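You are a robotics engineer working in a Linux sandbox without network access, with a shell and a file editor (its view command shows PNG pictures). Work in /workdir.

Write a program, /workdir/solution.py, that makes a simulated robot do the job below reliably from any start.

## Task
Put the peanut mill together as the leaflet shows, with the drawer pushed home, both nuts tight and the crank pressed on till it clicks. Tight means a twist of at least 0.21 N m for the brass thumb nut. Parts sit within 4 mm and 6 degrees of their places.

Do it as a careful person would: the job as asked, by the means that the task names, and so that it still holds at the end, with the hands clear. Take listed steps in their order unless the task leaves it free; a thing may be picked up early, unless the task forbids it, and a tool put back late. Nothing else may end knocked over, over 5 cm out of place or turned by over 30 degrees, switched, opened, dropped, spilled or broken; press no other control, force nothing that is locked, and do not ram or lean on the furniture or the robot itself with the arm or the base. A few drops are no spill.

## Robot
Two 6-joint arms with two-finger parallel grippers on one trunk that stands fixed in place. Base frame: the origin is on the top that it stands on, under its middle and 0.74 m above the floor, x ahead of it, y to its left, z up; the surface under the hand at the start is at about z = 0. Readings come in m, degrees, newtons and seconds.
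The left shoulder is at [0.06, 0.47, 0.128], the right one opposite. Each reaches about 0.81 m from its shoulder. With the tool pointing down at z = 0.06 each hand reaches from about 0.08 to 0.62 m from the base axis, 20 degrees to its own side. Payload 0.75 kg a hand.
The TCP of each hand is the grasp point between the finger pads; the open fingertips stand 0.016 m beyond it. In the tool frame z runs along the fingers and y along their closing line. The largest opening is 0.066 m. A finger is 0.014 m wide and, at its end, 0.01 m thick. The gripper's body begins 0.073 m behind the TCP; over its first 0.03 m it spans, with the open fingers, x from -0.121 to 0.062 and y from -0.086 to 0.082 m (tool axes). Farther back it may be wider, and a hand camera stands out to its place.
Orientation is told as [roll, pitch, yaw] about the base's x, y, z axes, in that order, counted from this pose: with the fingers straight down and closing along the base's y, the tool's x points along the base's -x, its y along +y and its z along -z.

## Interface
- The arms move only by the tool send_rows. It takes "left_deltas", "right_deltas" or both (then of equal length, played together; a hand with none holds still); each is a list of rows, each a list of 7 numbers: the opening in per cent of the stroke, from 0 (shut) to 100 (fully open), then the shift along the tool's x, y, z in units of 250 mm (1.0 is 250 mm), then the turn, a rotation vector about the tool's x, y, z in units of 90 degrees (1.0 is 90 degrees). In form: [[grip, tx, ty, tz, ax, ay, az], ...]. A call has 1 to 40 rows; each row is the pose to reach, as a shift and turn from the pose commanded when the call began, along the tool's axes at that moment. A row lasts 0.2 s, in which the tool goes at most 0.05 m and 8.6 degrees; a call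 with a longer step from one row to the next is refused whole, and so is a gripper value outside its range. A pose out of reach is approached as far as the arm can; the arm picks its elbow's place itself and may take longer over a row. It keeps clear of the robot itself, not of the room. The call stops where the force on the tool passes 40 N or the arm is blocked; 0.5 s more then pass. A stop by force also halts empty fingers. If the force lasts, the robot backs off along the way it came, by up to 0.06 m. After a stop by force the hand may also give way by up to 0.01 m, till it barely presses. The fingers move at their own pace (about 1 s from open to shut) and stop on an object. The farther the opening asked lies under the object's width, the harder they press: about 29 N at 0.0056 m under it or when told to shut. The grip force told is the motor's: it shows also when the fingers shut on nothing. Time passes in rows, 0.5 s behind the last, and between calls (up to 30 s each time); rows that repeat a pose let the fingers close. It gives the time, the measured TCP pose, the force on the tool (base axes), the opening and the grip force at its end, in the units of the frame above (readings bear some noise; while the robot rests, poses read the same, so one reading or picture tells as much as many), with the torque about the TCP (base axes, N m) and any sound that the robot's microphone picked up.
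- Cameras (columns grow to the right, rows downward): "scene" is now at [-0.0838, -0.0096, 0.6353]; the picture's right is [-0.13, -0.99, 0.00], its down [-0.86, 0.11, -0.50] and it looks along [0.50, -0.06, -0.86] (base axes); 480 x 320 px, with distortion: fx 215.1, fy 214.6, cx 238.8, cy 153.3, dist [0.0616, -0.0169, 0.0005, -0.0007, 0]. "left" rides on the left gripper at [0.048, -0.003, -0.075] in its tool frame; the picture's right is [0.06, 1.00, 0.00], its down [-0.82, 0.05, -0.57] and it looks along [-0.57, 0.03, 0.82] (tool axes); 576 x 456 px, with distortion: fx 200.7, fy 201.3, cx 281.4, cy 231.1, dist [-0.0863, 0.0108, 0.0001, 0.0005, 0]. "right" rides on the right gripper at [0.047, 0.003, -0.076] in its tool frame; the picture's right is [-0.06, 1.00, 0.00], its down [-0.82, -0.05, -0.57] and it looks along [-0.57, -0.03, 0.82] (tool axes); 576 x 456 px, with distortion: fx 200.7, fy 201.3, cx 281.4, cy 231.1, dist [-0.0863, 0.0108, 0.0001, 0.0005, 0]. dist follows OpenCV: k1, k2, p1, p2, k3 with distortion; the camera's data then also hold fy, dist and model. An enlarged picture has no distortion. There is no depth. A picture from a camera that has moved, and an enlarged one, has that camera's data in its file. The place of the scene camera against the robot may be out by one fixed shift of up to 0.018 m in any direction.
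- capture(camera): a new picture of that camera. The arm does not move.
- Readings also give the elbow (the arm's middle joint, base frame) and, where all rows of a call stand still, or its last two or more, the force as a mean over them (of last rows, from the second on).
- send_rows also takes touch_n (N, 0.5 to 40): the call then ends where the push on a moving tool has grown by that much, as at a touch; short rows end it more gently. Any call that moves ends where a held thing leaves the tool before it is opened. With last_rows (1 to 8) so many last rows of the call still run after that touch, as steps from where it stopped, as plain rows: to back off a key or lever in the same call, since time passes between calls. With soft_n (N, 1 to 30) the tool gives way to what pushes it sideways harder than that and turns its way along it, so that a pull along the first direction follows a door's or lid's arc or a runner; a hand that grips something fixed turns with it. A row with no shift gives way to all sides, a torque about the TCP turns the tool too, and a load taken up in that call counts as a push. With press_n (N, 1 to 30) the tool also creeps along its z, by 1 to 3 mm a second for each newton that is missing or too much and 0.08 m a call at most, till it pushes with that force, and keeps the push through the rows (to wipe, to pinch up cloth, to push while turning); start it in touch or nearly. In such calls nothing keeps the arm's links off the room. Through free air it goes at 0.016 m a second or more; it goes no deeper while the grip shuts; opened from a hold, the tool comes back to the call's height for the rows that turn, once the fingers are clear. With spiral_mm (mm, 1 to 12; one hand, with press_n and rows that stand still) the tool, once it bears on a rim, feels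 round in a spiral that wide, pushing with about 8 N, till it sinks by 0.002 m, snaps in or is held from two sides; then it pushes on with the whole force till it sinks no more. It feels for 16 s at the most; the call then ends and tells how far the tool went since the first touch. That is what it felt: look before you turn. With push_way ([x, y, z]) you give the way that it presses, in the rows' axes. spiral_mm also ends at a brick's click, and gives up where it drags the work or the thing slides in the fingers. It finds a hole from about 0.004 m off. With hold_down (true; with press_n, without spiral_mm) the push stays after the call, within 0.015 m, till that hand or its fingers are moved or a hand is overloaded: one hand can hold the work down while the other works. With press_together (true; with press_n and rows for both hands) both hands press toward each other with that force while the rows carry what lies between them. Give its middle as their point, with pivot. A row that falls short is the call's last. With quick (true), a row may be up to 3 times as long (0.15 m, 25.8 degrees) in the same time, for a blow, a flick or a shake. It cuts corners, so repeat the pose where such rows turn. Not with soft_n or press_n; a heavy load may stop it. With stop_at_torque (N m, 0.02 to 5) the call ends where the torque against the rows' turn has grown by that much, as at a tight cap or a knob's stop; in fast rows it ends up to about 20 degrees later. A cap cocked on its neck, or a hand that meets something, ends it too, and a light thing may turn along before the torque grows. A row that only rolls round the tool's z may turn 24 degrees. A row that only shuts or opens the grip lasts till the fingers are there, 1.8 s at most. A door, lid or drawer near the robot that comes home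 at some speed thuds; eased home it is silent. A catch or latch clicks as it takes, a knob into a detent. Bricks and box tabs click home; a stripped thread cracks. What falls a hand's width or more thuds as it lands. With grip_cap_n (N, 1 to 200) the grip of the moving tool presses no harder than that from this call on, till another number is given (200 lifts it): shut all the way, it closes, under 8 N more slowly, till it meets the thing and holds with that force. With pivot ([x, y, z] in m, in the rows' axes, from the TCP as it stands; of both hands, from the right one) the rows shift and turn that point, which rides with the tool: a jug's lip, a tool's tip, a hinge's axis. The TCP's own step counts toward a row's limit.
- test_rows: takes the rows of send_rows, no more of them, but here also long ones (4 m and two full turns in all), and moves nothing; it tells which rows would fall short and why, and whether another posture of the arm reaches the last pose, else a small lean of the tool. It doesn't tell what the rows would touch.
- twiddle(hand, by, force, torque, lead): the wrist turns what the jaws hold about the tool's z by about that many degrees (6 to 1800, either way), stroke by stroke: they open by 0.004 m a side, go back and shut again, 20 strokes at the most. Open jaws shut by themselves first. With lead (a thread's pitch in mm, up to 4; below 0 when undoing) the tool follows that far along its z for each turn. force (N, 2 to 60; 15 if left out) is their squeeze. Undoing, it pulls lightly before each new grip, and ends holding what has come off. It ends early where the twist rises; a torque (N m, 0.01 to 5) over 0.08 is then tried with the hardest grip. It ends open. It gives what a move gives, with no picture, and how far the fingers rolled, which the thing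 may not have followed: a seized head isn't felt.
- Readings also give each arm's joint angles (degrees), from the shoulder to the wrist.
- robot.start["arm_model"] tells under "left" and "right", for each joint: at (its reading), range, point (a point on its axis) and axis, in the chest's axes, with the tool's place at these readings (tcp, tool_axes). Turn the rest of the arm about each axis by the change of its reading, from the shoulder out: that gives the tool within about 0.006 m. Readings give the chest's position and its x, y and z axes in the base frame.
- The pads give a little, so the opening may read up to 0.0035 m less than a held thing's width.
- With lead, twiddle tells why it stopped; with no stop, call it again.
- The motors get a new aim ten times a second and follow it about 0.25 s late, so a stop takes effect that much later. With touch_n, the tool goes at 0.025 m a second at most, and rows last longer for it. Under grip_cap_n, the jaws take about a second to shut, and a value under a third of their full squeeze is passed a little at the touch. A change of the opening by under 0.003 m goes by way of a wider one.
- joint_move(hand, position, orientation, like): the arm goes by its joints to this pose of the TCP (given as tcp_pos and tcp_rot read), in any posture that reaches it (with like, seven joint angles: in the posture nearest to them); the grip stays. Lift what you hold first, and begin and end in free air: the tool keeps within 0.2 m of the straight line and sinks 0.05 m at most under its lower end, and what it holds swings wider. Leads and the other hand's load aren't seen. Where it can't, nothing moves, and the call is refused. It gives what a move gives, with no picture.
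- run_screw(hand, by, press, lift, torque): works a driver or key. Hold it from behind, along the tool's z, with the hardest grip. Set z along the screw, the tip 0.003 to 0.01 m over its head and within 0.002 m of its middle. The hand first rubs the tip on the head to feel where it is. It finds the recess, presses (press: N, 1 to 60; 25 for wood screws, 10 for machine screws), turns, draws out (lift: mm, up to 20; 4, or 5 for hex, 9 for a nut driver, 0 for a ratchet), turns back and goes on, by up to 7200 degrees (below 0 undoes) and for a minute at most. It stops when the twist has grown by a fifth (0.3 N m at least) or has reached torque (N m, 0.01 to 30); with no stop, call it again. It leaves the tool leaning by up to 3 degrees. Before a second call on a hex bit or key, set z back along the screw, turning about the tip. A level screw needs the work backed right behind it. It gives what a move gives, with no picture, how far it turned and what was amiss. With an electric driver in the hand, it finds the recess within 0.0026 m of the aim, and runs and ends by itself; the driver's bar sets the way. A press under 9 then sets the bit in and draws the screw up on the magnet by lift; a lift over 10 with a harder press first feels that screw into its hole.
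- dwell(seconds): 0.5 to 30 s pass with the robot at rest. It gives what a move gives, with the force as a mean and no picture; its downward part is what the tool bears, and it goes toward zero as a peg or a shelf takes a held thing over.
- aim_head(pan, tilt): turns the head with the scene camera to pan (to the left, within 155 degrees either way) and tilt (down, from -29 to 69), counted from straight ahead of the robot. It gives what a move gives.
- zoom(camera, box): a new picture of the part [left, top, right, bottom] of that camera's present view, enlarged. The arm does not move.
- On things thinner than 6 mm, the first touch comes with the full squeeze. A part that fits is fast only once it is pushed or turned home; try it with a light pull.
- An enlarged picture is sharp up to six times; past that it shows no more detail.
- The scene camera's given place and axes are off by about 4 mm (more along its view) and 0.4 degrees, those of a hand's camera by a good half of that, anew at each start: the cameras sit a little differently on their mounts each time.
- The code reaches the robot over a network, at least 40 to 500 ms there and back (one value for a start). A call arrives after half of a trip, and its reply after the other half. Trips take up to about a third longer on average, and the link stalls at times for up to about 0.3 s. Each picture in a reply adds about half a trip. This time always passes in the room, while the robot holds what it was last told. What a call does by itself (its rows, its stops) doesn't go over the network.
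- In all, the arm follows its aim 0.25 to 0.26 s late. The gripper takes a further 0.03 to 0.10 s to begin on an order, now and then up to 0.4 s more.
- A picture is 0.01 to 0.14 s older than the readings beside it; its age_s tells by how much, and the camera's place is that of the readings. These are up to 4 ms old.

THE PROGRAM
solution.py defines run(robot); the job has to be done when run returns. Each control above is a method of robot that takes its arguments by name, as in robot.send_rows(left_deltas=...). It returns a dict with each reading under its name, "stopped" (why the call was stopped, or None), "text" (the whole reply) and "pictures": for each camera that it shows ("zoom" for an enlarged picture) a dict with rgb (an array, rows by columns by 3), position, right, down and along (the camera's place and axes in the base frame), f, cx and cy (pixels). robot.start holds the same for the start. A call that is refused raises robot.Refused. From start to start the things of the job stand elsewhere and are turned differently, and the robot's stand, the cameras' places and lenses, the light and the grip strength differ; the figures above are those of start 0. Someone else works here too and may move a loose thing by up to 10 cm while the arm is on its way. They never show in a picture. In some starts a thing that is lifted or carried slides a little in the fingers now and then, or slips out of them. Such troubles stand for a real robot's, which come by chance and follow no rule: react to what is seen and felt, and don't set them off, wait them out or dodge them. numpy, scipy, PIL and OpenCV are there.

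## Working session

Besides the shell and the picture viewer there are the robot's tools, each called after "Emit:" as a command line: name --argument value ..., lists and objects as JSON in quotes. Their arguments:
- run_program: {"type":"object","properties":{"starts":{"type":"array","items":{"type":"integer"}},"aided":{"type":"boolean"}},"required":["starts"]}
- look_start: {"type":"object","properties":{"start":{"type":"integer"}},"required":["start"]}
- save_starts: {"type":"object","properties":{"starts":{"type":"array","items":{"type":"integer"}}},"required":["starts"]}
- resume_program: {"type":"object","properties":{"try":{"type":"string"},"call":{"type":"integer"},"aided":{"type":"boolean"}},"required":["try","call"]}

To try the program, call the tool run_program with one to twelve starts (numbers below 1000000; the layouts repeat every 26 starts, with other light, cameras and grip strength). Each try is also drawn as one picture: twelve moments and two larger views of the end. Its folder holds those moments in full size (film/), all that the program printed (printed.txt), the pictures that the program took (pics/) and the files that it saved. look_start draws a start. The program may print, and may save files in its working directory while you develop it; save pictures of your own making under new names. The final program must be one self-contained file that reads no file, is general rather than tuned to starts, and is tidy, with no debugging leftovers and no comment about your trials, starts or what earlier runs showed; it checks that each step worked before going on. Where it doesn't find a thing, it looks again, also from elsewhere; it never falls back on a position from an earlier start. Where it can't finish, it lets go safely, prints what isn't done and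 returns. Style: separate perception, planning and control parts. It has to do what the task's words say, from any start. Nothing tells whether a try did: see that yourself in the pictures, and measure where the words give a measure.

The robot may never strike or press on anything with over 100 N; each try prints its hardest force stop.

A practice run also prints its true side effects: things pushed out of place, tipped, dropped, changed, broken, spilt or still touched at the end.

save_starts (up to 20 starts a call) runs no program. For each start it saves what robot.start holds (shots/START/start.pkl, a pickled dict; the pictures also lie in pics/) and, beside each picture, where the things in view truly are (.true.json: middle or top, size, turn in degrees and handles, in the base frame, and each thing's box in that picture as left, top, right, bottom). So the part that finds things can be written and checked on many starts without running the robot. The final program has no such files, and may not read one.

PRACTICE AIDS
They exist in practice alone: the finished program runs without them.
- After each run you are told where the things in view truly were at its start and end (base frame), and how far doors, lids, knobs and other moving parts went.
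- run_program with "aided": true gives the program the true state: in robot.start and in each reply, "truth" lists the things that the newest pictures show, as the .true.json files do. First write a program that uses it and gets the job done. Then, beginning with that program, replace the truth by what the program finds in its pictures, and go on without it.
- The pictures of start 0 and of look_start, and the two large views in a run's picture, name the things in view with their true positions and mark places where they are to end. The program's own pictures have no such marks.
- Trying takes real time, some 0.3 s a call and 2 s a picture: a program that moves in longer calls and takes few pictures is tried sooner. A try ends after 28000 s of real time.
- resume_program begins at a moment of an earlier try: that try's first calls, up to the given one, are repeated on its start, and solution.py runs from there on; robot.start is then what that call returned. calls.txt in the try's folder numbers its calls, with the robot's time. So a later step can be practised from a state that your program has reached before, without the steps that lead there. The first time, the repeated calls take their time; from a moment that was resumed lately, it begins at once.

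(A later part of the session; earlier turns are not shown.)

```bash
cd /workdir/dev; cat edges.py search.py belief.py sight.py
```

```text
# ----------------------------------------------------------------------------
# Perception: fitting the outlines of known shapes to pictures
# ----------------------------------------------------------------------------
PIXEL_ORIGIN = -0.5
EDGE_STEP = 0.08
EDGE_NOISE = 2.5


class View:
    """A picture with its camera; `pose` takes camera axes (right, down, along) to the working frame."""

    def __init__(self, picture, camera=None):
        self.rgb = np.asarray(picture["rgb"])[:, :, :3]
        self.camera = camera
        axes = np.c_[picture["right"], picture["down"], picture["along"]]
        self.pose = Pose(picture["position"], Rotation.from_matrix(axes).as_matrix())
        self.f = vec(picture["f"], picture.get("fy", picture["f"]))
        self.centre = vec(picture["cx"], picture["cy"])
        self.dist = np.array(picture.get("dist", np.zeros(5)), float)
        self.size = vec(self.rgb.shape[1], self.rgb.shape[0])
        self._blurred = {}

    def tones(self, sigma):
        """The blurred logarithm of the colours, in which edges do not depend on the light."""
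        sigma = round(sigma, 1)
        if sigma not in self._blurred:
            smooth = cv2.GaussianBlur(self.rgb.astype(np.float32), (0, 0), sigma)
            self._blurred[sigma] = np.log(smooth + TONE_FLOOR)
        return self._blurred[sigma]

    @cached_property
    def masks(self):
        return colour_masks(self.tones(1.0))

    def has_colour(self, uv, materials):
        """How well the picture has the materials' colours at these places."""
        column, row = np.moveaxis(np.clip(np.round(uv), 0, self.size - 1).astype(int), -1, 0)
        return self.masks[materials, row, column]

    def project(self, points):
        c = (np.asarray(points) - self.pose.p) @ self.pose.R
        xy = c[..., :2] / np.maximum(c[..., 2:], 1e-3)
        if self.dist.any():
            k1, k2, p1, p2 = self.dist[:4]
            x, y = xy[..., 0], xy[..., 1]
            r2 = np.minimum(x * x + y * y, 6.0)
            gain = 1 + k1 * r2 + k2 * r2 * r2
            xy = np.stack([x * gain + 2 * p1 * x * y + p2 * (r2 + 2 * x * x),
                           y * gain + p1 * (r2 + 2 * y * y) + 2 * p2 * x * y], -1)
        return xy * self.f + self.centre + PIXEL_ORIGIN

    def rays(self, uv):
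        K = np.array([[self.f[0], 0, self.centre[0]], [0, self.f[1], self.centre[1]], [0, 0, 1]])
        points = (np.asarray(uv, float) - PIXEL_ORIGIN).reshape(-1, 1, 2)
        xy = cv2.undistortPoints(points, K, self.dist).reshape(-1, 2)
        return unit(np.c_[xy, np.ones(len(xy))] @ self.pose.R.T)

    def shows(self, points, margin=3):
        uv = self.project(points)
        ahead = (np.asarray(points) - self.pose.p) @ self.pose.R[:, 2] > 0.015
        return ahead & np.all((uv > margin) & (uv < self.size - 1 - margin), -1)

    def sample(self, uv, sigma):
        shape = uv.shape[:-1]
        flat = uv.reshape(-1, 2).astype(np.float32)
        padded = np.zeros((-(-len(flat) // 1024) * 1024, 2), np.float32)
        padded[:len(flat)] = flat
        values = cv2.remap(self.tones(sigma), padded.reshape(-1, 1024, 2), None, cv2.INTER_LINEAR,
                           borderMode=cv2.BORDER_REPLICATE)
        return values.reshape(-1, 3)[:len(flat)].reshape(*shape, 3)


class Outline:
    """The edges of a thing that a view should show, each with the change of tone expected across it."""

    def __init__(self, view, thing, others=()):
        eye = view.pose.p
        pixel = max(np.linalg.norm(thing.pose.p - eye), 0.06) / view.f[0]
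        spacing = np.clip(2.5 * MM / pixel, 2.5, 6.0)
        pieces = [piece for solid in thing.solids for piece in solid.outline(
            thing.pose.inv()(eye), lambda length: int(np.clip(length / (pixel * spacing), 3, 90)))]
        local = np.concatenate([p for p, _ in pieces])
        tangents = np.concatenate([t for _, t in pieces])
        self.index = np.flatnonzero(view.shows(thing.pose(local)))
        local, tangents = local[self.index], tangents[self.index]
        points, along = thing.pose(local), tangents @ thing.pose.R.T
        sight = points - eye
        distance = np.linalg.norm(sight, axis=1)
        across = np.cross(unit(sight), along)
        broad = np.linalg.norm(across, axis=1) > 0.2
        across = unit(across) * (distance * 1.0 / view.f[0])[:, None]
        things = [thing, *others]
        depth_a, surface_a, material_a = cast(eye, unit(sight + across), things)
        depth_b, surface_b, material_b = cast(eye, unit(sight - across), things)
        near, far = np.minimum(depth_a, depth_b) - distance, np.maximum(depth_a, depth_b) - distance
        keep = (broad & (surface_a != surface_b) & (far > -2.5 * MM) & (np.abs(near) < 20 * MM)
                & (material_a != FINGER) & (material_b != FINGER))
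        material_a, material_b = material_a[keep], material_b[keep]
        self.view, self.index = view, self.index[keep]
        self.local, self.tangents = local[keep], tangents[keep]
        self.across = across[keep] @ thing.pose.R
        self.change = CONTRAST[material_a, material_b]
        self.signed = np.linalg.norm(self.change, axis=1) > 0
        self.weight = np.where(material_a == material_b, 0.4, 1.0)

    def __len__(self):
        return len(self.local)

    def in_picture(self, pose):
        """Pixel places and unit normals of the edge points for the thing at `pose`."""
        uv = self.view.project(pose(self.local))
        along = unit(self.view.project(pose(self.local + 1e-4 * self.tangents)) - uv)
        normal = np.c_[-along[:, 1], along[:, 0]]
        side = self.view.project(pose(self.local + self.across)) - uv
        return uv, normal * np.sign(np.sum(normal * side, 1))[:, None]

    def strength(self, step):
        """How well steps of tone (points, ..., 3) look like these edges."""
        extra = (slice(None),) + (None,) * (step.ndim - 2)
        size = np.linalg.norm(step, axis=-1)
        match = np.sum(step * self.change[extra], -1)
        return np.where(self.signed[extra], np.maximum(match, 0), size)

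    def search(self, pose, reach):
        """The offset in pixels along each normal to the best edge within reach, and its strength."""
        uv, normal = self.in_picture(pose)
        stride = max(0.5, reach / 14)
        sigma = max(0.8, stride)
        offsets = np.arange(-reach - 2 * stride, reach + 2.01 * stride, stride)
        along = np.c_[-normal[:, 1], normal[:, 0]] * 1.5
        places = uv[:, None] + normal[:, None] * offsets[None, :, None]
        tones = sum(self.view.sample(places + k * along[:, None], sigma) for k in (-1, 0, 1)) / 3
        levels = np.exp(tones)
        slope = (levels[:, 2:] - levels[:, :-2]) / (2 * stride) * max(sigma, 1.2) * 2.5
        steep = np.linalg.norm(slope, axis=2)
        value = self.strength(slope / levels[:, 1:-1])[:, 1:-1]
        left, middle, right = steep[:, :-2], steep[:, 1:-1], steep[:, 2:]
        offsets = offsets[2:-2]
        merit = value / (value + EDGE_STEP) * np.exp(-0.5 * (offsets / (0.8 * reach)) ** 2)
        merit[(middle < left) | (middle < right)] = 0
        pick = (np.arange(len(uv)), merit.argmax(1))
        bend = np.minimum(left[pick] - 2 * middle[pick] + right[pick], -1e-6)
        found = offsets[pick[1]] + stride * np.clip(0.5 * (left[pick] - right[pick]) / bend, -0.5, 0.5)
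        return uv, normal, found, np.where(merit[pick] > 0, value[pick], 0.0)


class Fit:
    """A fitted pose, the share of its edges that the pictures confirm, and its covariance."""

    def __init__(self, pose, support, count, covariance):
        self.pose, self.support, self.count, self.covariance = pose, support, count, covariance


def pose_jacobian(view, points, normal, origin):
    """Change of the points' pixel places along the normals for each of the six nudges of their pose."""
    uv = view.project(points)
    shift = np.stack([np.sum((view.project(points + 1e-5 * axis) - uv) * normal, 1) for axis in np.eye(3)], 1) / 1e-5
    return np.c_[shift, np.cross(points - origin, shift)]


def fit_pose(views, thing, prior, others=(), reaches=(10, 7, 5, 3, 2), start=None):
    """Refine a thing's pose against the views; `prior` is the 6 x 6 covariance about thing.pose."""
    pose = thing.pose if start is None else start
    stiffness = np.linalg.inv(prior)
    information, support, count = stiffness, 0.0, 0
    for reach in reaches:
        rows, offsets, weights, nominal = [], [], [], []
        for view in views:
            outline = Outline(view, thing.at(pose), others)
            if len(outline) < 3:
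                continue
            _, normal, found, value = outline.search(pose, reach)
            rows.append(pose_jacobian(view, pose(outline.local), normal, pose.p))
            offsets.append(found)
            weights.append(outline.weight * value ** 2 / (value ** 2 + EDGE_STEP ** 2))
            nominal.append(outline.weight)
        if not rows:
            return Fit(pose, 0.0, 0, prior)
        J, offsets, weights, nominal = map(np.concatenate, (rows, offsets, weights, nominal))
        step, drift = np.zeros(6), pose.minus(thing.pose)
        damping = stiffness * max(0, (reach / 3) ** 2 - 1)
        for scale in (1.0, 0.6, 0.4, 0.3, 0.25, 0.25):
            width = max(reach * scale, 0.6)
            w = weights / (1 + ((offsets - J @ step) / width) ** 2) ** 2 / EDGE_NOISE ** 2
            information = (J.T * w) @ J + stiffness
            step = np.linalg.solve(information + damping, J.T @ (w * offsets) - stiffness @ drift)
        pose = pose.nudged(step)
        support = np.sum(weights * (np.abs(offsets - J @ step) < 1.3)) / np.sum(nominal)
        count = len(offsets)
    return Fit(pose, support, count, np.linalg.inv(information))


def spread(shift, lean, spin):
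    """A pose covariance from deviations in mm (one or three) and degrees (about level axes and z)."""
    return np.diag(np.r_[np.ones(3) * shift * MM, np.radians([lean, lean, spin])] ** 2)


def edge_scores(outline, pose, steps, blur, limit=160):
    """How well the picture shows the outline for each of the nudges `steps` of `pose`."""
    view = outline.view
    some = np.unique(np.linspace(0, len(outline) - 1, limit).astype(int))
    turns = Rotation.from_rotvec(steps[:, 3:]).as_matrix()
    origins = pose.p + steps[:, :3]
    arms, across = outline.local[some] @ pose.R.T, outline.across[some] @ pose.R.T
    points = np.einsum("kij,nj->nki", turns, arms) + origins
    uv = view.project(points)
    normal = unit(view.project(points + np.einsum("kij,nj->nki", turns, across)) - uv) * blur * 1.3
    step = view.sample(uv + normal, blur) - view.sample(uv - normal, blur)
    size = np.where(outline.signed[some, None], np.maximum(np.einsum("nkc,nc->nk", step, outline.change[some]), 0),
                    0.7 * np.linalg.norm(step, axis=2))
    return outline.weight[some] @ (size / (size + 2 * EDGE_STEP)) / outline.weight[some].sum()


def hunt_pose(views, thing, prior, others=(), tries=3):
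    """Like fit_pose, for a pose that may be far out: it first samples the whole prior."""
    outlines = [o for o in (Outline(view, thing, others) for view in views) if len(o) >= 8]
    if not outlines:
        return Fit(thing.pose, 0.0, 0, prior)
    root = np.linalg.cholesky(prior)
    widest = max(np.sqrt(np.mean((pose_jacobian(
        o.view, thing.pose(o.local), o.in_picture(thing.pose)[1], thing.pose.p) @ root) ** 2) * 6) for o in outlines)
    if widest < 3:
        return fit_pose(views, thing, prior, others, reaches=(8, 5, 3, 2, 2))
    random = np.random.default_rng(0)
    draws, scatter = 1.3 * random.standard_normal((1500, 6)), 1.0
    for level in range(4):
        blur = float(np.clip(widest * scatter / 4, 1.5, 9))
        scores = sum(len(o) * edge_scores(o, thing.pose, draws @ root.T, blur) for o in outlines)
        scores = scores / sum(map(len, outlines)) - 0.002 * np.sum(draws ** 2, 1)
        best = draws[np.argsort(-scores)[:25]]
        scatter *= 0.5
        draws = np.r_[best, np.repeat(best, 24, 0) + scatter * 0.8 * random.standard_normal((600, 6))]
    starts = [thing.pose.nudged(root @ draw) for draw in best[::8][:tries]] + [thing.pose]
    fits = [fit_pose(views, thing, prior, others, reaches=(8, 5, 3), start=start) for start in starts]
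    winner = max(fits, key=lambda fit: fit.support)
    return fit_pose(views, thing, prior, others, reaches=(3, 2, 2), start=winner.pose)
# ----------------------------------------------------------------------------
# Perception: searching the table for a part
# ----------------------------------------------------------------------------
GRID, TILE = 3 * MM, 30
ON_THE_TABLE = spread((4, 4, 2.5), 0.5, 5)


def level_steps(ticks):
    grid = np.stack(np.meshgrid(ticks, ticks, indexing="ij"), -1).reshape(-1, 2)
    return np.pad(grid, ((0, 0), (0, 4)))


def visible_surface(view, thing, others=(), side=12):
    """Points of the thing that the view shows, and their materials."""
    uv = view.project(thing.cloud(15 * MM))
    ticks = [np.linspace(a, b, side + 2)[1:-1] for a, b in zip(uv.min(0), uv.max(0))]
    rays = view.rays(np.stack(np.meshgrid(*ticks), -1).reshape(-1, 2))
    depth, _, material = cast(view.pose.p, rays, [thing])
    seen = depth < cast(view.pose.p, rays, others)[0]
    return view.pose.p + rays[seen] * depth[seen, None], material[seen]


def likeness(view, thing, steps, blur):
    """How well the picture has the colours and the edges of the thing, for each of its level shifts."""
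    points, materials = visible_surface(view, thing)
    scores = np.zeros(len(steps))
    if len(points) >= 8:
        colour = view.has_colour(view.project(points + steps[:, None, :3]), materials).mean(1)
        likely = colour > 0.25
        outline = Outline(view, thing) if likely.any() else ()
        if len(outline) >= 6:
            scores[likely] = colour[likely] * edge_scores(outline, thing.pose, steps[likely], blur, limit=70)
    return scores


def likely_spots(view, solids, area, height, count):
    """The places within the area (two corners) where the picture looks most like the round solids."""
    low, high = area
    tiles = np.ceil((high - low) / (GRID * TILE)).astype(int)
    steps = level_steps((np.arange(TILE) - (TILE - 1) / 2) * GRID)
    scores = np.zeros(tiles * TILE, np.float32)
    for i, j in np.ndindex(*tiles):
        middle = np.r_[low + (vec(i, j) + 0.5) * GRID * TILE, height]
        tile = likeness(view, Thing(solids, Pose(middle)), steps, 1.5)
        scores[i * TILE:(i + 1) * TILE, j * TILE:(j + 1) * TILE] = tile.reshape(TILE, TILE)
    peaks = np.argwhere((scores == cv2.dilate(scores, np.ones((7, 7)))) & (scores > 0.03))
    peaks = sorted(peaks, key=lambda peak: -scores[tuple(peak)])
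    spots = [np.r_[low + (peak + 0.5) * GRID, height] for peak in peaks]
    return [spot for spot in spots if np.all(spot[:2] < high)][:count]


def best_turn(view, shape, spot):
    """The part's likeliest pose with its round mark at the spot."""
    steps, best = level_steps(np.arange(-2, 3) * 2.5 * MM), (-1.0, None)
    for yaw in np.arange(0, shape.period, 7.5):
        pose = upright(spot, yaw) * Pose(-shape.mark_at)
        scores = likeness(view, Thing(shape.solids, pose), steps, 2.0)
        if scores.max() > best[0]:
            best = scores.max(), pose.nudged(steps[scores.argmax()])
    return best[1]


def colour_match(view, thing, others):
    points, materials = visible_surface(view, thing, others, side=26)
    return float(view.has_colour(view.project(points), materials).mean()) if len(points) else 0.0


def search_table(view, shape, area, others):
    """Candidates (merit, pose) for a part that stands upright within the area, the best first."""
    found = []
    for spot in likely_spots(view, shape.mark, area, shape.stands_at, 4 if shape.period else 8):
        pose = best_turn(view, shape, spot) if shape.period else Pose(spot)
        fit = fit_pose([view], Thing(shape.solids, pose), ON_THE_TABLE, others, reaches=(5, 3, 2, 2))
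        found.append((fit.support * colour_match(view, Thing(shape.solids, fit.pose), others), fit.pose))
    return sorted(found, key=lambda pair: -pair[0])
# ----------------------------------------------------------------------------
# Perception: what is known of the parts, the cameras and the arms
# ----------------------------------------------------------------------------
JOINT_OFFSETS = np.radians([0.7, 0.7, 0.8, 2.0, 1.5, 4.0])
JOINT_PLAY = np.radians(0.2)
MODEL_ERROR = spread(0.15, 0.12, 0.12)


class Belief:
    """A Kalman filter in which every entry has six numbers.

    Parts and cameras are nudges of a pose in their parent's frame (the base, a hand or the mill).
    Each arm has the lasting offsets of its joints, and their play, which changes as they move.
    """

    def __init__(self, chains, angles):
        self.chains, self.angles = chains, dict(angles)
        self.slots, self.nominal, self.parent = {}, {}, {}
        self.x, self.P = np.zeros(0), np.zeros((0, 0))
        for hand in HANDS:
            self._restart(hand + " offsets", np.diag(JOINT_OFFSETS ** 2))
            self._restart(hand + " play", np.eye(6) * JOINT_PLAY ** 2)

    def _restart(self, name, covariance):
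        if name not in self.slots:
            self.slots[name] = slice(len(self.x), len(self.x) + 6)
            self.x, self.P = np.pad(self.x, (0, 6)), np.pad(self.P, (0, 6))
        slot = self.slots[name]
        self.x[slot] = self.P[slot, :] = self.P[:, slot] = 0
        self.P[slot, slot] = covariance

    def put(self, name, pose, covariance, parent=None):
        """Know a thing anew; its pose and covariance are given in the base frame."""
        frame = Pose() if parent is None else self.pose(parent)
        turn = np.kron(np.eye(2), frame.R.T)
        self.nominal[name], self.parent[name] = frame.inv() * pose, parent
        self._restart(name, turn @ covariance @ turn.T)

    def loosen(self, name, covariance):
        """Allow for a thing having moved in its parent's frame."""
        parent = self.parent[name]
        turn = np.eye(6) if parent is None else np.kron(np.eye(2), self.pose(parent).R.T)
        self.P[self.slots[name], self.slots[name]] += turn @ covariance @ turn.T

    def forget(self, name):
        self.nominal.pop(name, None)
        self.parent.pop(name, None)

    def knows(self, name):
        return name in self.nominal

    def read_joints(self, hand, angles):
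        kept = np.exp(-np.abs(angles - self.angles[hand]) / 0.15)
        slot = self.slots[hand + " play"]
        self.x[slot] *= kept
        self.P[slot, :] *= kept[:, None]
        self.P[:, slot] *= kept
        self.P[slot, slot] += np.diag(1 - kept ** 2) * JOINT_PLAY ** 2
        self.angles[hand] = angles

    def joint_error(self, hand, x=None):
        x = self.x if x is None else x
        return x[self.slots[hand + " offsets"]] + x[self.slots[hand + " play"]]

    def pose(self, name, x=None):
        x = self.x if x is None else x
        if name in HANDS:
            return self.chains[name].forward(self.angles[name] + self.joint_error(name, x))
        local = self.nominal[name].nudged(x[self.slots[name]])
        return local if self.parent[name] is None else self.pose(self.parent[name], x) * local

    def _entries(self, name):
        if name in HANDS:
            return {name + " offsets", name + " play"}
        return set() if name is None else {name} | self._entries(self.parent[name])

    def sensitivity(self, name, observer):
        """How the thing seems to be nudged, seen from the observer, for a change of each number."""
        pose, place = self.pose(name), self.pose(observer)
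        H = np.zeros((6, len(self.x)))
        for entry in self._entries(name) ^ self._entries(observer):
            for k in range(self.slots[entry].start, self.slots[entry].stop):
                x = self.x.copy()
                x[k] += 1e-5
                H[:, k] = (place * self.pose(observer, x).inv() * self.pose(name, x)).minus(pose) / 1e-5
        return H

    def doubt(self, name, observer):
        """The covariance of the thing's pose as seen from the observer."""
        H = self.sensitivity(name, observer)
        return H @ self.P @ H.T + MODEL_ERROR

    def absorb(self, name, observer, fit):
        """Take in a fit that was made with doubt(name, observer) as its prior."""
        H = self.sensitivity(name, observer)
        prior = H @ self.P @ H.T + MODEL_ERROR
        gain = self.P @ H.T @ np.linalg.inv(prior)
        self.x = self.x + gain @ fit.pose.minus(self.pose(name))
        self.P = self.P - gain @ (prior - fit.covariance) @ gain.T
        self.P = (self.P + self.P.T) / 2
# ----------------------------------------------------------------------------
# Perception: taking pictures and measuring the parts in them
# ----------------------------------------------------------------------------
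SURE, LIKELY = 0.68, 0.5
TABLE_HALVES = {"left": (vec(-0.04, -0.06), vec(0.35, 0.42)), "right": (vec(-0.04, -0.42), vec(0.35, 0.06))}


class Sight:
    def __init__(self, link):
        self.link, self.belief = link, link.belief
        self.lenses = {camera: View(picture) for camera, picture in link.robot.start["pictures"].items()}
        self.belief.put("scene camera", self.lenses["scene"].pose, spread(9, 0.45, 0.45))
        for hand in HANDS:
            self.belief.put(hand + " camera", self.lenses[hand].pose, spread(2.3, 0.25, 0.25), hand)

    def thing(self, name):
        solids = gripper(self.link.gap(name)) if name in HANDS else SHAPES[name].solids
        return Thing(solids, self.belief.pose(name))

    def things(self, *without):
        names = [name for name in SHAPES if self.belief.knows(name)] + list(HANDS)
        return [self.thing(name) for name in names if name not in without]

    def picture(self, camera, points, margin=0.0):
        """An enlarged picture that shows the points, with that margin (m) around them."""
        lens = self.lenses[camera]
        lens.pose = self.belief.pose(camera + " camera")
        around = np.concatenate([points + margin * way for way in (*np.eye(3), *-np.eye(3))])
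        uv = np.clip(lens.project(around), 0, lens.size)
        low, high = uv.min(0), uv.max(0)
        half = lens.size / 2 * np.clip(np.max((high - low) / lens.size), 1 / 6, 0.95)
        middle = np.clip((low + high) / 2, half, lens.size - half)
        reply = self.link.call("zoom", camera=camera, box=[float(v) for v in (*(middle - half), *(middle + half))])
        view = View(reply["pictures"]["zoom"], camera + " camera")
        if camera in HANDS:
            tool = view.pose * self.belief.nominal[view.camera].inv()
            angles = self.link.chains[camera].inverse(tool, self.belief.angles[camera])
            if angles is not None:
                self.belief.read_joints(camera, angles)
        view.pose = self.belief.pose(view.camera)
        return view

    def measure(self, view, name, slack=None):
        """Fit a thing in the view and take that in. If it is not where it should be, allow it `slack`.

        A hand stands for its own fingers. Returns whether the thing was seen.
        """
        view.pose = self.belief.pose(view.camera)
        thing = Thing(fingertips(self.link.gap(name)), self.belief.pose(name)) if name in HANDS else self.thing(name)
        others, prior = self.things(name), self.belief.doubt(name, view.camera)
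        fit, moved = hunt_pose([view], thing, prior, others), False
        if fit.support < SURE and slack is not None:
            wide = hunt_pose([view], thing, prior + slack, others)
            if wide.support > fit.support + 0.08:
                fit, moved = wide, True
        if fit.support < LIKELY or fit.count < 20:
            return False
        if moved:
            self.belief.loosen(name, slack)
        self.belief.absorb(name, view.camera, fit)
        return True

    def survey(self, area):
        low, high = area
        corners = [(x, y, z) for x in (low[0], high[0]) for y in (low[1], high[1]) for z in (0, 0.06)]
        return self.picture("scene", np.array(corners))

    def find(self, view, name, area):
        """Search the area of the table for a part and take in where it stands. Returns whether it was found."""
        view.pose = self.belief.pose(view.camera)
        shape, others = SHAPES[name], self.things(name)
        taken = [self.belief.pose(other).p for other in SHAPES if other != name and self.belief.knows(other)]
        for merit, pose in search_table(view, shape, area, others):
            if merit > LIKELY and all(np.linalg.norm(pose.p - place) > 22 * MM for place in taken):
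                standing = upright(np.r_[pose.p[:2], shape.stands_at], pose.yaw)
                self.belief.put(name, standing, spread((15, 15, 0.5 if name == "body" else 2), 0.15, 5))
                if self.measure(view, name):
                    return True
        self.belief.forget(name)
        return False
```

```bash
cd /workdir/dev; cat kin.py plan.py parts.py link.py arm.py
```

```text
# ----------------------------------------------------------------------------
# Planning: arm kinematics
# ----------------------------------------------------------------------------
class Chain:
    """Forward and inverse kinematics of one arm, in the base frame, with six joint angles in radians."""

    MOVING = [0, 1, 3, 4, 5, 6]

    def __init__(self, start, hand):
        model = start["arm_model"][hand]
        chest = Pose(start["chest position"], Rotation.from_matrix(np.array(start["chest axes"]).T).as_matrix())
        self.rest = np.radians(model["at"])[self.MOVING]
        self.limits = np.radians(model["range"])[self.MOVING]
        self.points = chest(np.array(model["point"])[self.MOVING])
        self.axes = unit(np.array(model["axis"])[self.MOVING] @ chest.R.T)
        self.tool = chest * Pose(model["tcp"], Rotation.from_matrix(np.array(model["tool_axes"]).T).as_matrix())
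        self.shoulder = self.points[1]

    def links(self, q):
        """The tool's pose and each joint's point and axis."""
        turns = Rotation.from_rotvec(self.axes * (q - self.rest)[:, None]).as_matrix()
        R, p = np.eye(3), np.zeros(3)
        points, axes = np.zeros((6, 3)), np.zeros((6, 3))
        for j, turn in enumerate(turns):
            points[j], axes[j] = R @ self.points[j] + p, R @ self.axes[j]
            R = R @ turn
            p = points[j] - R @ self.points[j]
        return Pose(p, R) * self.tool, points, axes

    def forward(self, q):
        return self.links(q)[0]

    def jacobian(self, q):
        tool, points, axes = self.links(q)
        return np.c_[np.cross(axes, tool.p - points), axes].T

    def natural(self, pose):
        """The joint angles that give the pose with the elbow up and the forearm not rolled over, or None."""
        wrist = pose.p - 0.2 * pose.R[:, 2] - self.shoulder
        q = np.radians([0, 0, 90, 0, 70, 0])
        q[0] = np.arctan2(wrist[1], wrist[0]) * np.sign(self.axes[0, 2])
        tool, _, axes = self.links(q)
        q[5] = rotvec_of(rot_between(pose.R[:, 2], tool.R[:, 2]) @ pose.R @ tool.R.T) @ axes[5]
        return self.inverse(pose, q)

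    def inverse(self, pose, q):
        """The joint angles nearest to q that give the pose, or None."""
        scale = vec(1, 1, 1, 0.2, 0.2, 0.2)
        for _ in range(40):
            error = pose.minus(self.forward(q)) * scale
            if np.linalg.norm(error) < 1e-6:
                inside = np.all(q > self.limits[:, 0] + 0.02) and np.all(q < self.limits[:, 1] - 0.02)
                return q if inside else None
            J = self.jacobian(q) * scale[:, None]
            step = np.linalg.solve(J.T @ J + 1e-6 * np.eye(6), J.T @ error)
            q = q + step * min(1.0, 0.4 / np.abs(step).max())
        return None


def read_pose(readings, hand):
    turn = Rotation.from_euler("xyz", readings[hand + "_tcp_rot"], degrees=True).as_matrix()
    return Pose(readings[hand + "_tcp_pos"], turn @ TOOL_DOWN)
# ----------------------------------------------------------------------------
# Planning: paths, clearance and grasps
# ----------------------------------------------------------------------------
ROW_TIME = 0.2
PINCH = vec(2.5, 0, 9) * MM


def tool_axes(azimuth, lean=0.0, roll=0.0):
    """Fingers that point down and lean toward the azimuth; with no roll the camera is on the low side."""
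    return about(EZ, azimuth) @ about(EY, -lean) @ TOOL_DOWN @ about(EZ, roll)


def bearing(source, target):
    return np.degrees(np.arctan2(target[1] - source[1], target[0] - source[0]))


def straight_path(chain, q, goal, speed, goal_angles=None):
    """Joint angles, one set for each row, that take the tool along a straight line and ease in and out."""
    start = chain.forward(q)
    end = chain.inverse(goal, q) if goal_angles is None else goal_angles
    if end is None:
        raise Trouble("a pose is out of reach")
    length = max(np.linalg.norm(goal.p - start.p), 0.2 * np.abs(end - q).max())
    count = int(1.3 * length / (speed * ROW_TIME)) + 2
    path = []
    for t in np.arange(1, count + 1) / count:
        share = 0.4 * t + 0.3 * (1 - np.cos(np.pi * t))
        between = q + share * (end - q)
        R = chain.forward(between).R
        along = unit(start.R[:, 2] + share * (goal.R[:, 2] - start.R[:, 2]))
        angles = chain.inverse(Pose(start.p + share * (goal.p - start.p), rot_between(R[:, 2], along) @ R), between)
        path.append(between if angles is None or np.abs(angles - between).max() > 0.8 else angles)
    return path


class Planner:
    """Judges poses of a hand against the arm's reach and against everything that is known to stand around."""

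    def __init__(self, sight):
        self.sight, self.belief, self.chains = sight, sight.belief, sight.link.chains
        feet = [Thing(ARM_FOOT, Pose(chain.shoulder * vec(1, 1, 0))) for chain in self.chains.values()]
        self.fixtures = np.concatenate([thing.cloud(10 * MM) for thing in (Thing(POLE, Pose()), *feet)])

    def obstacles(self, *without):
        return np.concatenate([self.fixtures] + [thing.cloud(8 * MM) for thing in self.sight.things(*without)])

    @staticmethod
    def clearance(solids, pose, obstacles):
        near = obstacles[np.linalg.norm(obstacles - pose.p, axis=1) < 0.26]
        local = pose.inv()(near)
        return min(solid.distance(local).min(initial=0.1) for solid in solids)

    def strain(self, hand, pose):
        """A cost that grows toward the limits of the arm's reach and toward a straight wrist."""
        q = self.chains[hand].natural(pose)
        if q is None:
            return np.inf
        elbow, forearm, wrist, roll = np.abs(np.degrees(q[2:]))
        excess = vec((55 - elbow) / 15, (elbow - 150) / 15, (forearm - 60) / 30, (22 - wrist) / 10, (roll - 150) / 10)
        return np.sum(np.maximum(excess, 0) ** 2)

    def cost(self, hand, poses, gap, obstacles):
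        """How awkward it is for the hand to take these poses."""
        solids, total = gripper(gap), 0.0
        for pose in poses:
            room = min(self.clearance(solids[:2], pose, obstacles) + 8 * MM, self.clearance(solids[2:], pose, obstacles),
                       min(pose(solid.corners)[:, 2].min() for solid in solids[2:]) - 15 * MM)
            total += self.strain(hand, pose) + (max(0.0, 20 * MM - room) / (7 * MM)) ** 2
        return total

    def route(self, hand, goal, load=None):
        """Joint angles that take the hand up, across and down to the goal, clear of everything."""
        chain, q = self.chains[hand], self.belief.angles[hand] + self.belief.joint_error(hand)
        start = chain.forward(q)
        solids, obstacles = gripper(FULL_GAP), self.obstacles(hand, load)
        if load is not None:
            solids = solids + [Block(start.inv()(self.sight.thing(load).cloud(20 * MM)) / MM, UNKNOWN)]
        for height in min(start.p[2], goal.p[2]) + np.r_[-1, np.arange(0, 0.25, 0.015)]:
            ends = [Pose(np.r_[pose.p[:2], max(pose.p[2], height)], pose.R) for pose in (start, goal)]
            first, last = chain.inverse(ends[0], q), chain.natural(ends[1])
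            if first is None or last is None:
                break
            across = straight_path(chain, first, ends[1], 0.13, last)
            rooms = [self.clearance(solids, chain.forward(angles), obstacles) for angles in (first, *across)]
            if min(rooms) >= min(22 * MM, rooms[0] - 3 * MM, rooms[-1] - 3 * MM) and min(rooms) > 4 * MM:
                up = straight_path(chain, q, ends[0], 0.1) if ends[0].p[2] > start.p[2] else []
                down = straight_path(chain, last, goal, 0.08) if ends[1].p[2] > goal.p[2] else []
                return up + across + down
        raise Trouble(f"there is no free way for the {hand} hand")
# ----------------------------------------------------------------------------
# Planning: how each part is held and where it goes
# ----------------------------------------------------------------------------
@dataclass
class Grasp:
    """A hand's pose in the part's frame, the opening to come with, and how wide the part is there."""
    tool: Pose
    opening: float
    width: float
    standoff: float
    penalty: float = 0.0


@dataclass
class Seat:
    """A part's place in the mill's frame, and the height at which it first meets anything on its way down."""
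    place: Pose
    entry: float


SEATS = {"drawer": Seat(Pose(vec(-56.1, 0, 12) * MM), 12 * MM),
         "ring": Seat(Pose(vec(0, 0, 73.1) * MM), 80.2 * MM),
         "spindle": Seat(Pose(vec(0, 0, 73.1) * MM), 125 * MM),
         "hopper": Seat(Pose(vec(0, 0, 95.5) * MM), 109.5 * MM),
         "near nut": Seat(Pose(vec(0, STUD_Y, 100) * MM), 109.5 * MM),
         "far nut": Seat(Pose(vec(0, -STUD_Y, 100) * MM), 109.5 * MM),
         "cover": Seat(Pose(vec(0, 0, 144.5) * MM), 191 * MM),
         "crank": Seat(Pose(vec(0, 0, 175) * MM), 191 * MM)}


def pinching(point, axes, pinch=PINCH):
    """The tool's pose that has the middle of its pads at the point (mm)."""
    return Pose(vec(*point) * MM - axes @ pinch, axes)


def grasps_for(name):
    """The ways to take a part that stands upright."""
    circle = range(0, 360, 15)
    if name == "drawer":
        return [Grasp(pinching((22, side * 38.3, 30), tool_axes(0)), 30 * MM, 3.4 * MM, 50 * MM, 0.3 * (side < 0))
                for side in (1, -1)]
    if name == "ring":
        return [Grasp(pinching((0, 0, 19), tool_axes(turn, 25)), FULL_GAP, 56 * MM, 45 * MM) for turn in circle]
    if name == "spindle":
        return [Grasp(pinching((0, 0, 58), tool_axes(turn, 30)), 50 * MM, 18 * MM, 55 * MM) for turn in circle]
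    if name == "hopper":
        return [Grasp(pinching(about(EZ, turn) @ vec(-41, 0, 44), tool_axes(turn, 26, HOPPER_ROLL)), 28 * MM, 4 * MM,
                      50 * MM) for turn in circle]
    if name == "cover":
        return [Grasp(pinching((0, 0, 21.5), tool_axes(turn, 30)), 56 * MM, 30 * MM, 45 * MM) for turn in circle]
    if name == "crank":
        return [Grasp(pinching((0, 0, 13), tool_axes(90, 20)), 50 * MM, 25.8 * MM, 45 * MM)]
    return [Grasp(pinching((0, 0, 12.5), tool_axes(turn), PINCH * EZ), 52 * MM, 27.6 * MM, 45 * MM) for turn in circle]


HOPPER_ROLL = -90


def backed_off(tool, distance):
    return tool.shifted(-distance * tool.R[:, 2])


def tool_for(place, tool_in_part, azimuth=None):
    """The tool's pose that puts the part at the place; a round part is turned so as to give the azimuth."""
    tool = place * tool_in_part
    if azimuth is None:
        return tool
    turn = about(place.R[:, 2], azimuth - bearing(tool.R[:, 0], (0, 0)))
    return Pose(place.p + turn @ (tool.p - place.p), turn @ tool.R)


def drawer_entry(depth, swing):
    """The drawer's pose in the mill's frame with its back `depth` (mm) inside; it comes in askew by `swing`."""
    turn = swing * np.clip((25 - depth) / 25, 0, 1)
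    inside = max(0.0, depth + 40 * abs(np.sin(np.radians(turn))))
    back = vec(-56.1 + depth, inside * np.tan(np.radians(turn)) / 2, 15) * MM
    return upright(back, turn) * Pose(vec(-97, 0, 0) * MM)


def drawer_depths(swing):
    return [-10 - 40 * abs(np.sin(np.radians(swing))), 0, 12, 25, 50]
# ----------------------------------------------------------------------------
# Control: the link to the robot
# ----------------------------------------------------------------------------
class Link:
    """Makes the robot's calls and passes the newest joint readings on to the belief."""

    def __init__(self, robot):
        self.robot, self.readings = robot, robot.start
        self.chains = {hand: Chain(robot.start, hand) for hand in HANDS}
        self.belief = Belief(self.chains, {hand: self._angles(hand) for hand in HANDS})

    def _angles(self, hand):
        """The joint readings, refined by the finer reading of the tool's pose."""
        rough = np.radians(self.readings[hand + "_joint angles"])[Chain.MOVING]
        fine = self.chains[hand].inverse(read_pose(self.readings, hand), rough)
        return rough if fine is None or np.abs(fine - rough).max() > 0.05 else fine

    def call(self, name, **arguments):
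        try:
            reply = getattr(self.robot, name)(**arguments)
        except self.robot.Refused as refusal:
            raise Trouble(f"the robot refused a call: {refusal}") from refusal
        if "clock" in reply:
            self.readings = reply
            for hand in HANDS:
                self.belief.read_joints(hand, self._angles(hand))
        return reply

    def gap(self, hand):
        return self.readings[hand + "_finger_gap"]
# ----------------------------------------------------------------------------
# Control: moving an arm
# ----------------------------------------------------------------------------
FULL_GAP = 66 * MM
DEAD_BAND = np.radians([0.38, 0.4, 0.6, 0.1, 0.25, 0.1])


class Arm:
    """One arm. Its joints stick until the command leads them by their dead band, so every row adds that lead."""

    def __init__(self, link, hand):
        self.link, self.hand = link, hand
        self.belief, self.chain = link.belief, link.chains[hand]
        self.aim = self.angles.copy()
        self.opening = FULL_GAP

    @property
    def angles(self):
        return self.belief.angles[self.hand]

    @property
    def true_angles(self):
        return self.angles + self.belief.joint_error(self.hand)

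    @property
    def pose(self):
        return self.belief.pose(self.hand)

    @property
    def gap(self):
        return self.link.gap(self.hand)

    def send(self, poses, **options):
        """Send rows, given as poses relative to the commanded pose."""
        grip = float(np.clip(100 * self.opening / FULL_GAP, 0, 100))
        rows = [[grip, *map(float, pose.p / 0.25), *map(float, rotvec_of(pose.R) / (np.pi / 2))] for pose in poses]
        return self.link.call("send_rows", **{self.hand + "_deltas": rows}, **options)

    def set_opening(self, opening):
        self.opening = opening
        return self.send([Pose()] * 2)

    def forget_aim(self):
        """After a call in which the robot has changed the command by itself."""
        self.aim = self.angles.copy()

    def follow(self, path, touching=False):
        """Go through the true joint angles of the path. In free air, learn how far the command leads."""
        targets = np.array(path) - self.belief.joint_error(self.hand)
        before = self.angles.copy()
        lead, commands = np.clip(self.aim - before, -DEAD_BAND, DEAD_BAND), []
        for previous, target in zip([before, *targets], targets):
            lead = np.clip(lead + 25 * (target - previous), -DEAD_BAND, DEAD_BAND)
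            commands.append(target + lead)
        commands = self._subdivided(commands) + commands[-1:] * 2
        for first in range(0, len(commands), 40):
            part, origin = commands[first:first + 40], self.chain.forward(self.aim).inv()
            reply = self.send([origin * self.chain.forward(q) for q in part])
            self.aim = part[-1]
            if reply["stopped"]:
                self.forget_aim()
                raise Trouble(f"the {self.hand} arm was stopped: {reply['stopped']}")
        if not touching:
            driven = (np.abs(lead) >= DEAD_BAND) & ((self.angles - before) * np.sign(lead) > np.radians(0.08))
            self.aim = self.angles + np.where(driven, lead, np.clip(self.aim - self.angles, -DEAD_BAND, DEAD_BAND))
        return reply

    def _subdivided(self, commands):
        """The commands with more put between them where a step would be too long for one row."""
        result = []
        for a, b in zip([self.aim, *commands], commands):
            step = self.chain.forward(b).minus(self.chain.forward(a))
            pieces = int(max(np.linalg.norm(step[:3]) / 0.042, np.linalg.norm(step[3:]) / 0.13)) + 1
            result += list(np.linspace(a, b, pieces + 1)[1:])
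        return result

    def glide(self, goal, speed=0.04, touching=False):
        """Move the tool in a straight line, at about that many metres a second."""
        return self.follow(straight_path(self.chain, self.true_angles, goal, speed), touching)

    def miss(self, goal, point=(0, 0, 0)):
        """How far a point of the tool is from its place (m), a turn counting by its effect at 60 mm."""
        pose = self.pose
        return np.hypot(np.linalg.norm(pose(point) - goal(point)), 0.06 * np.linalg.norm(goal.minus(pose)[3:]))

    def settle(self, goal, tolerance=0.6 * MM, point=(0, 0, 0), speed=0.04, tries=6):
        """Move to a pose in free air and correct until it is met."""
        for _ in range(tries):
            if self.miss(goal, point) < tolerance:
                break
            self.glide(goal, speed)
        return self.miss(goal, point)
```

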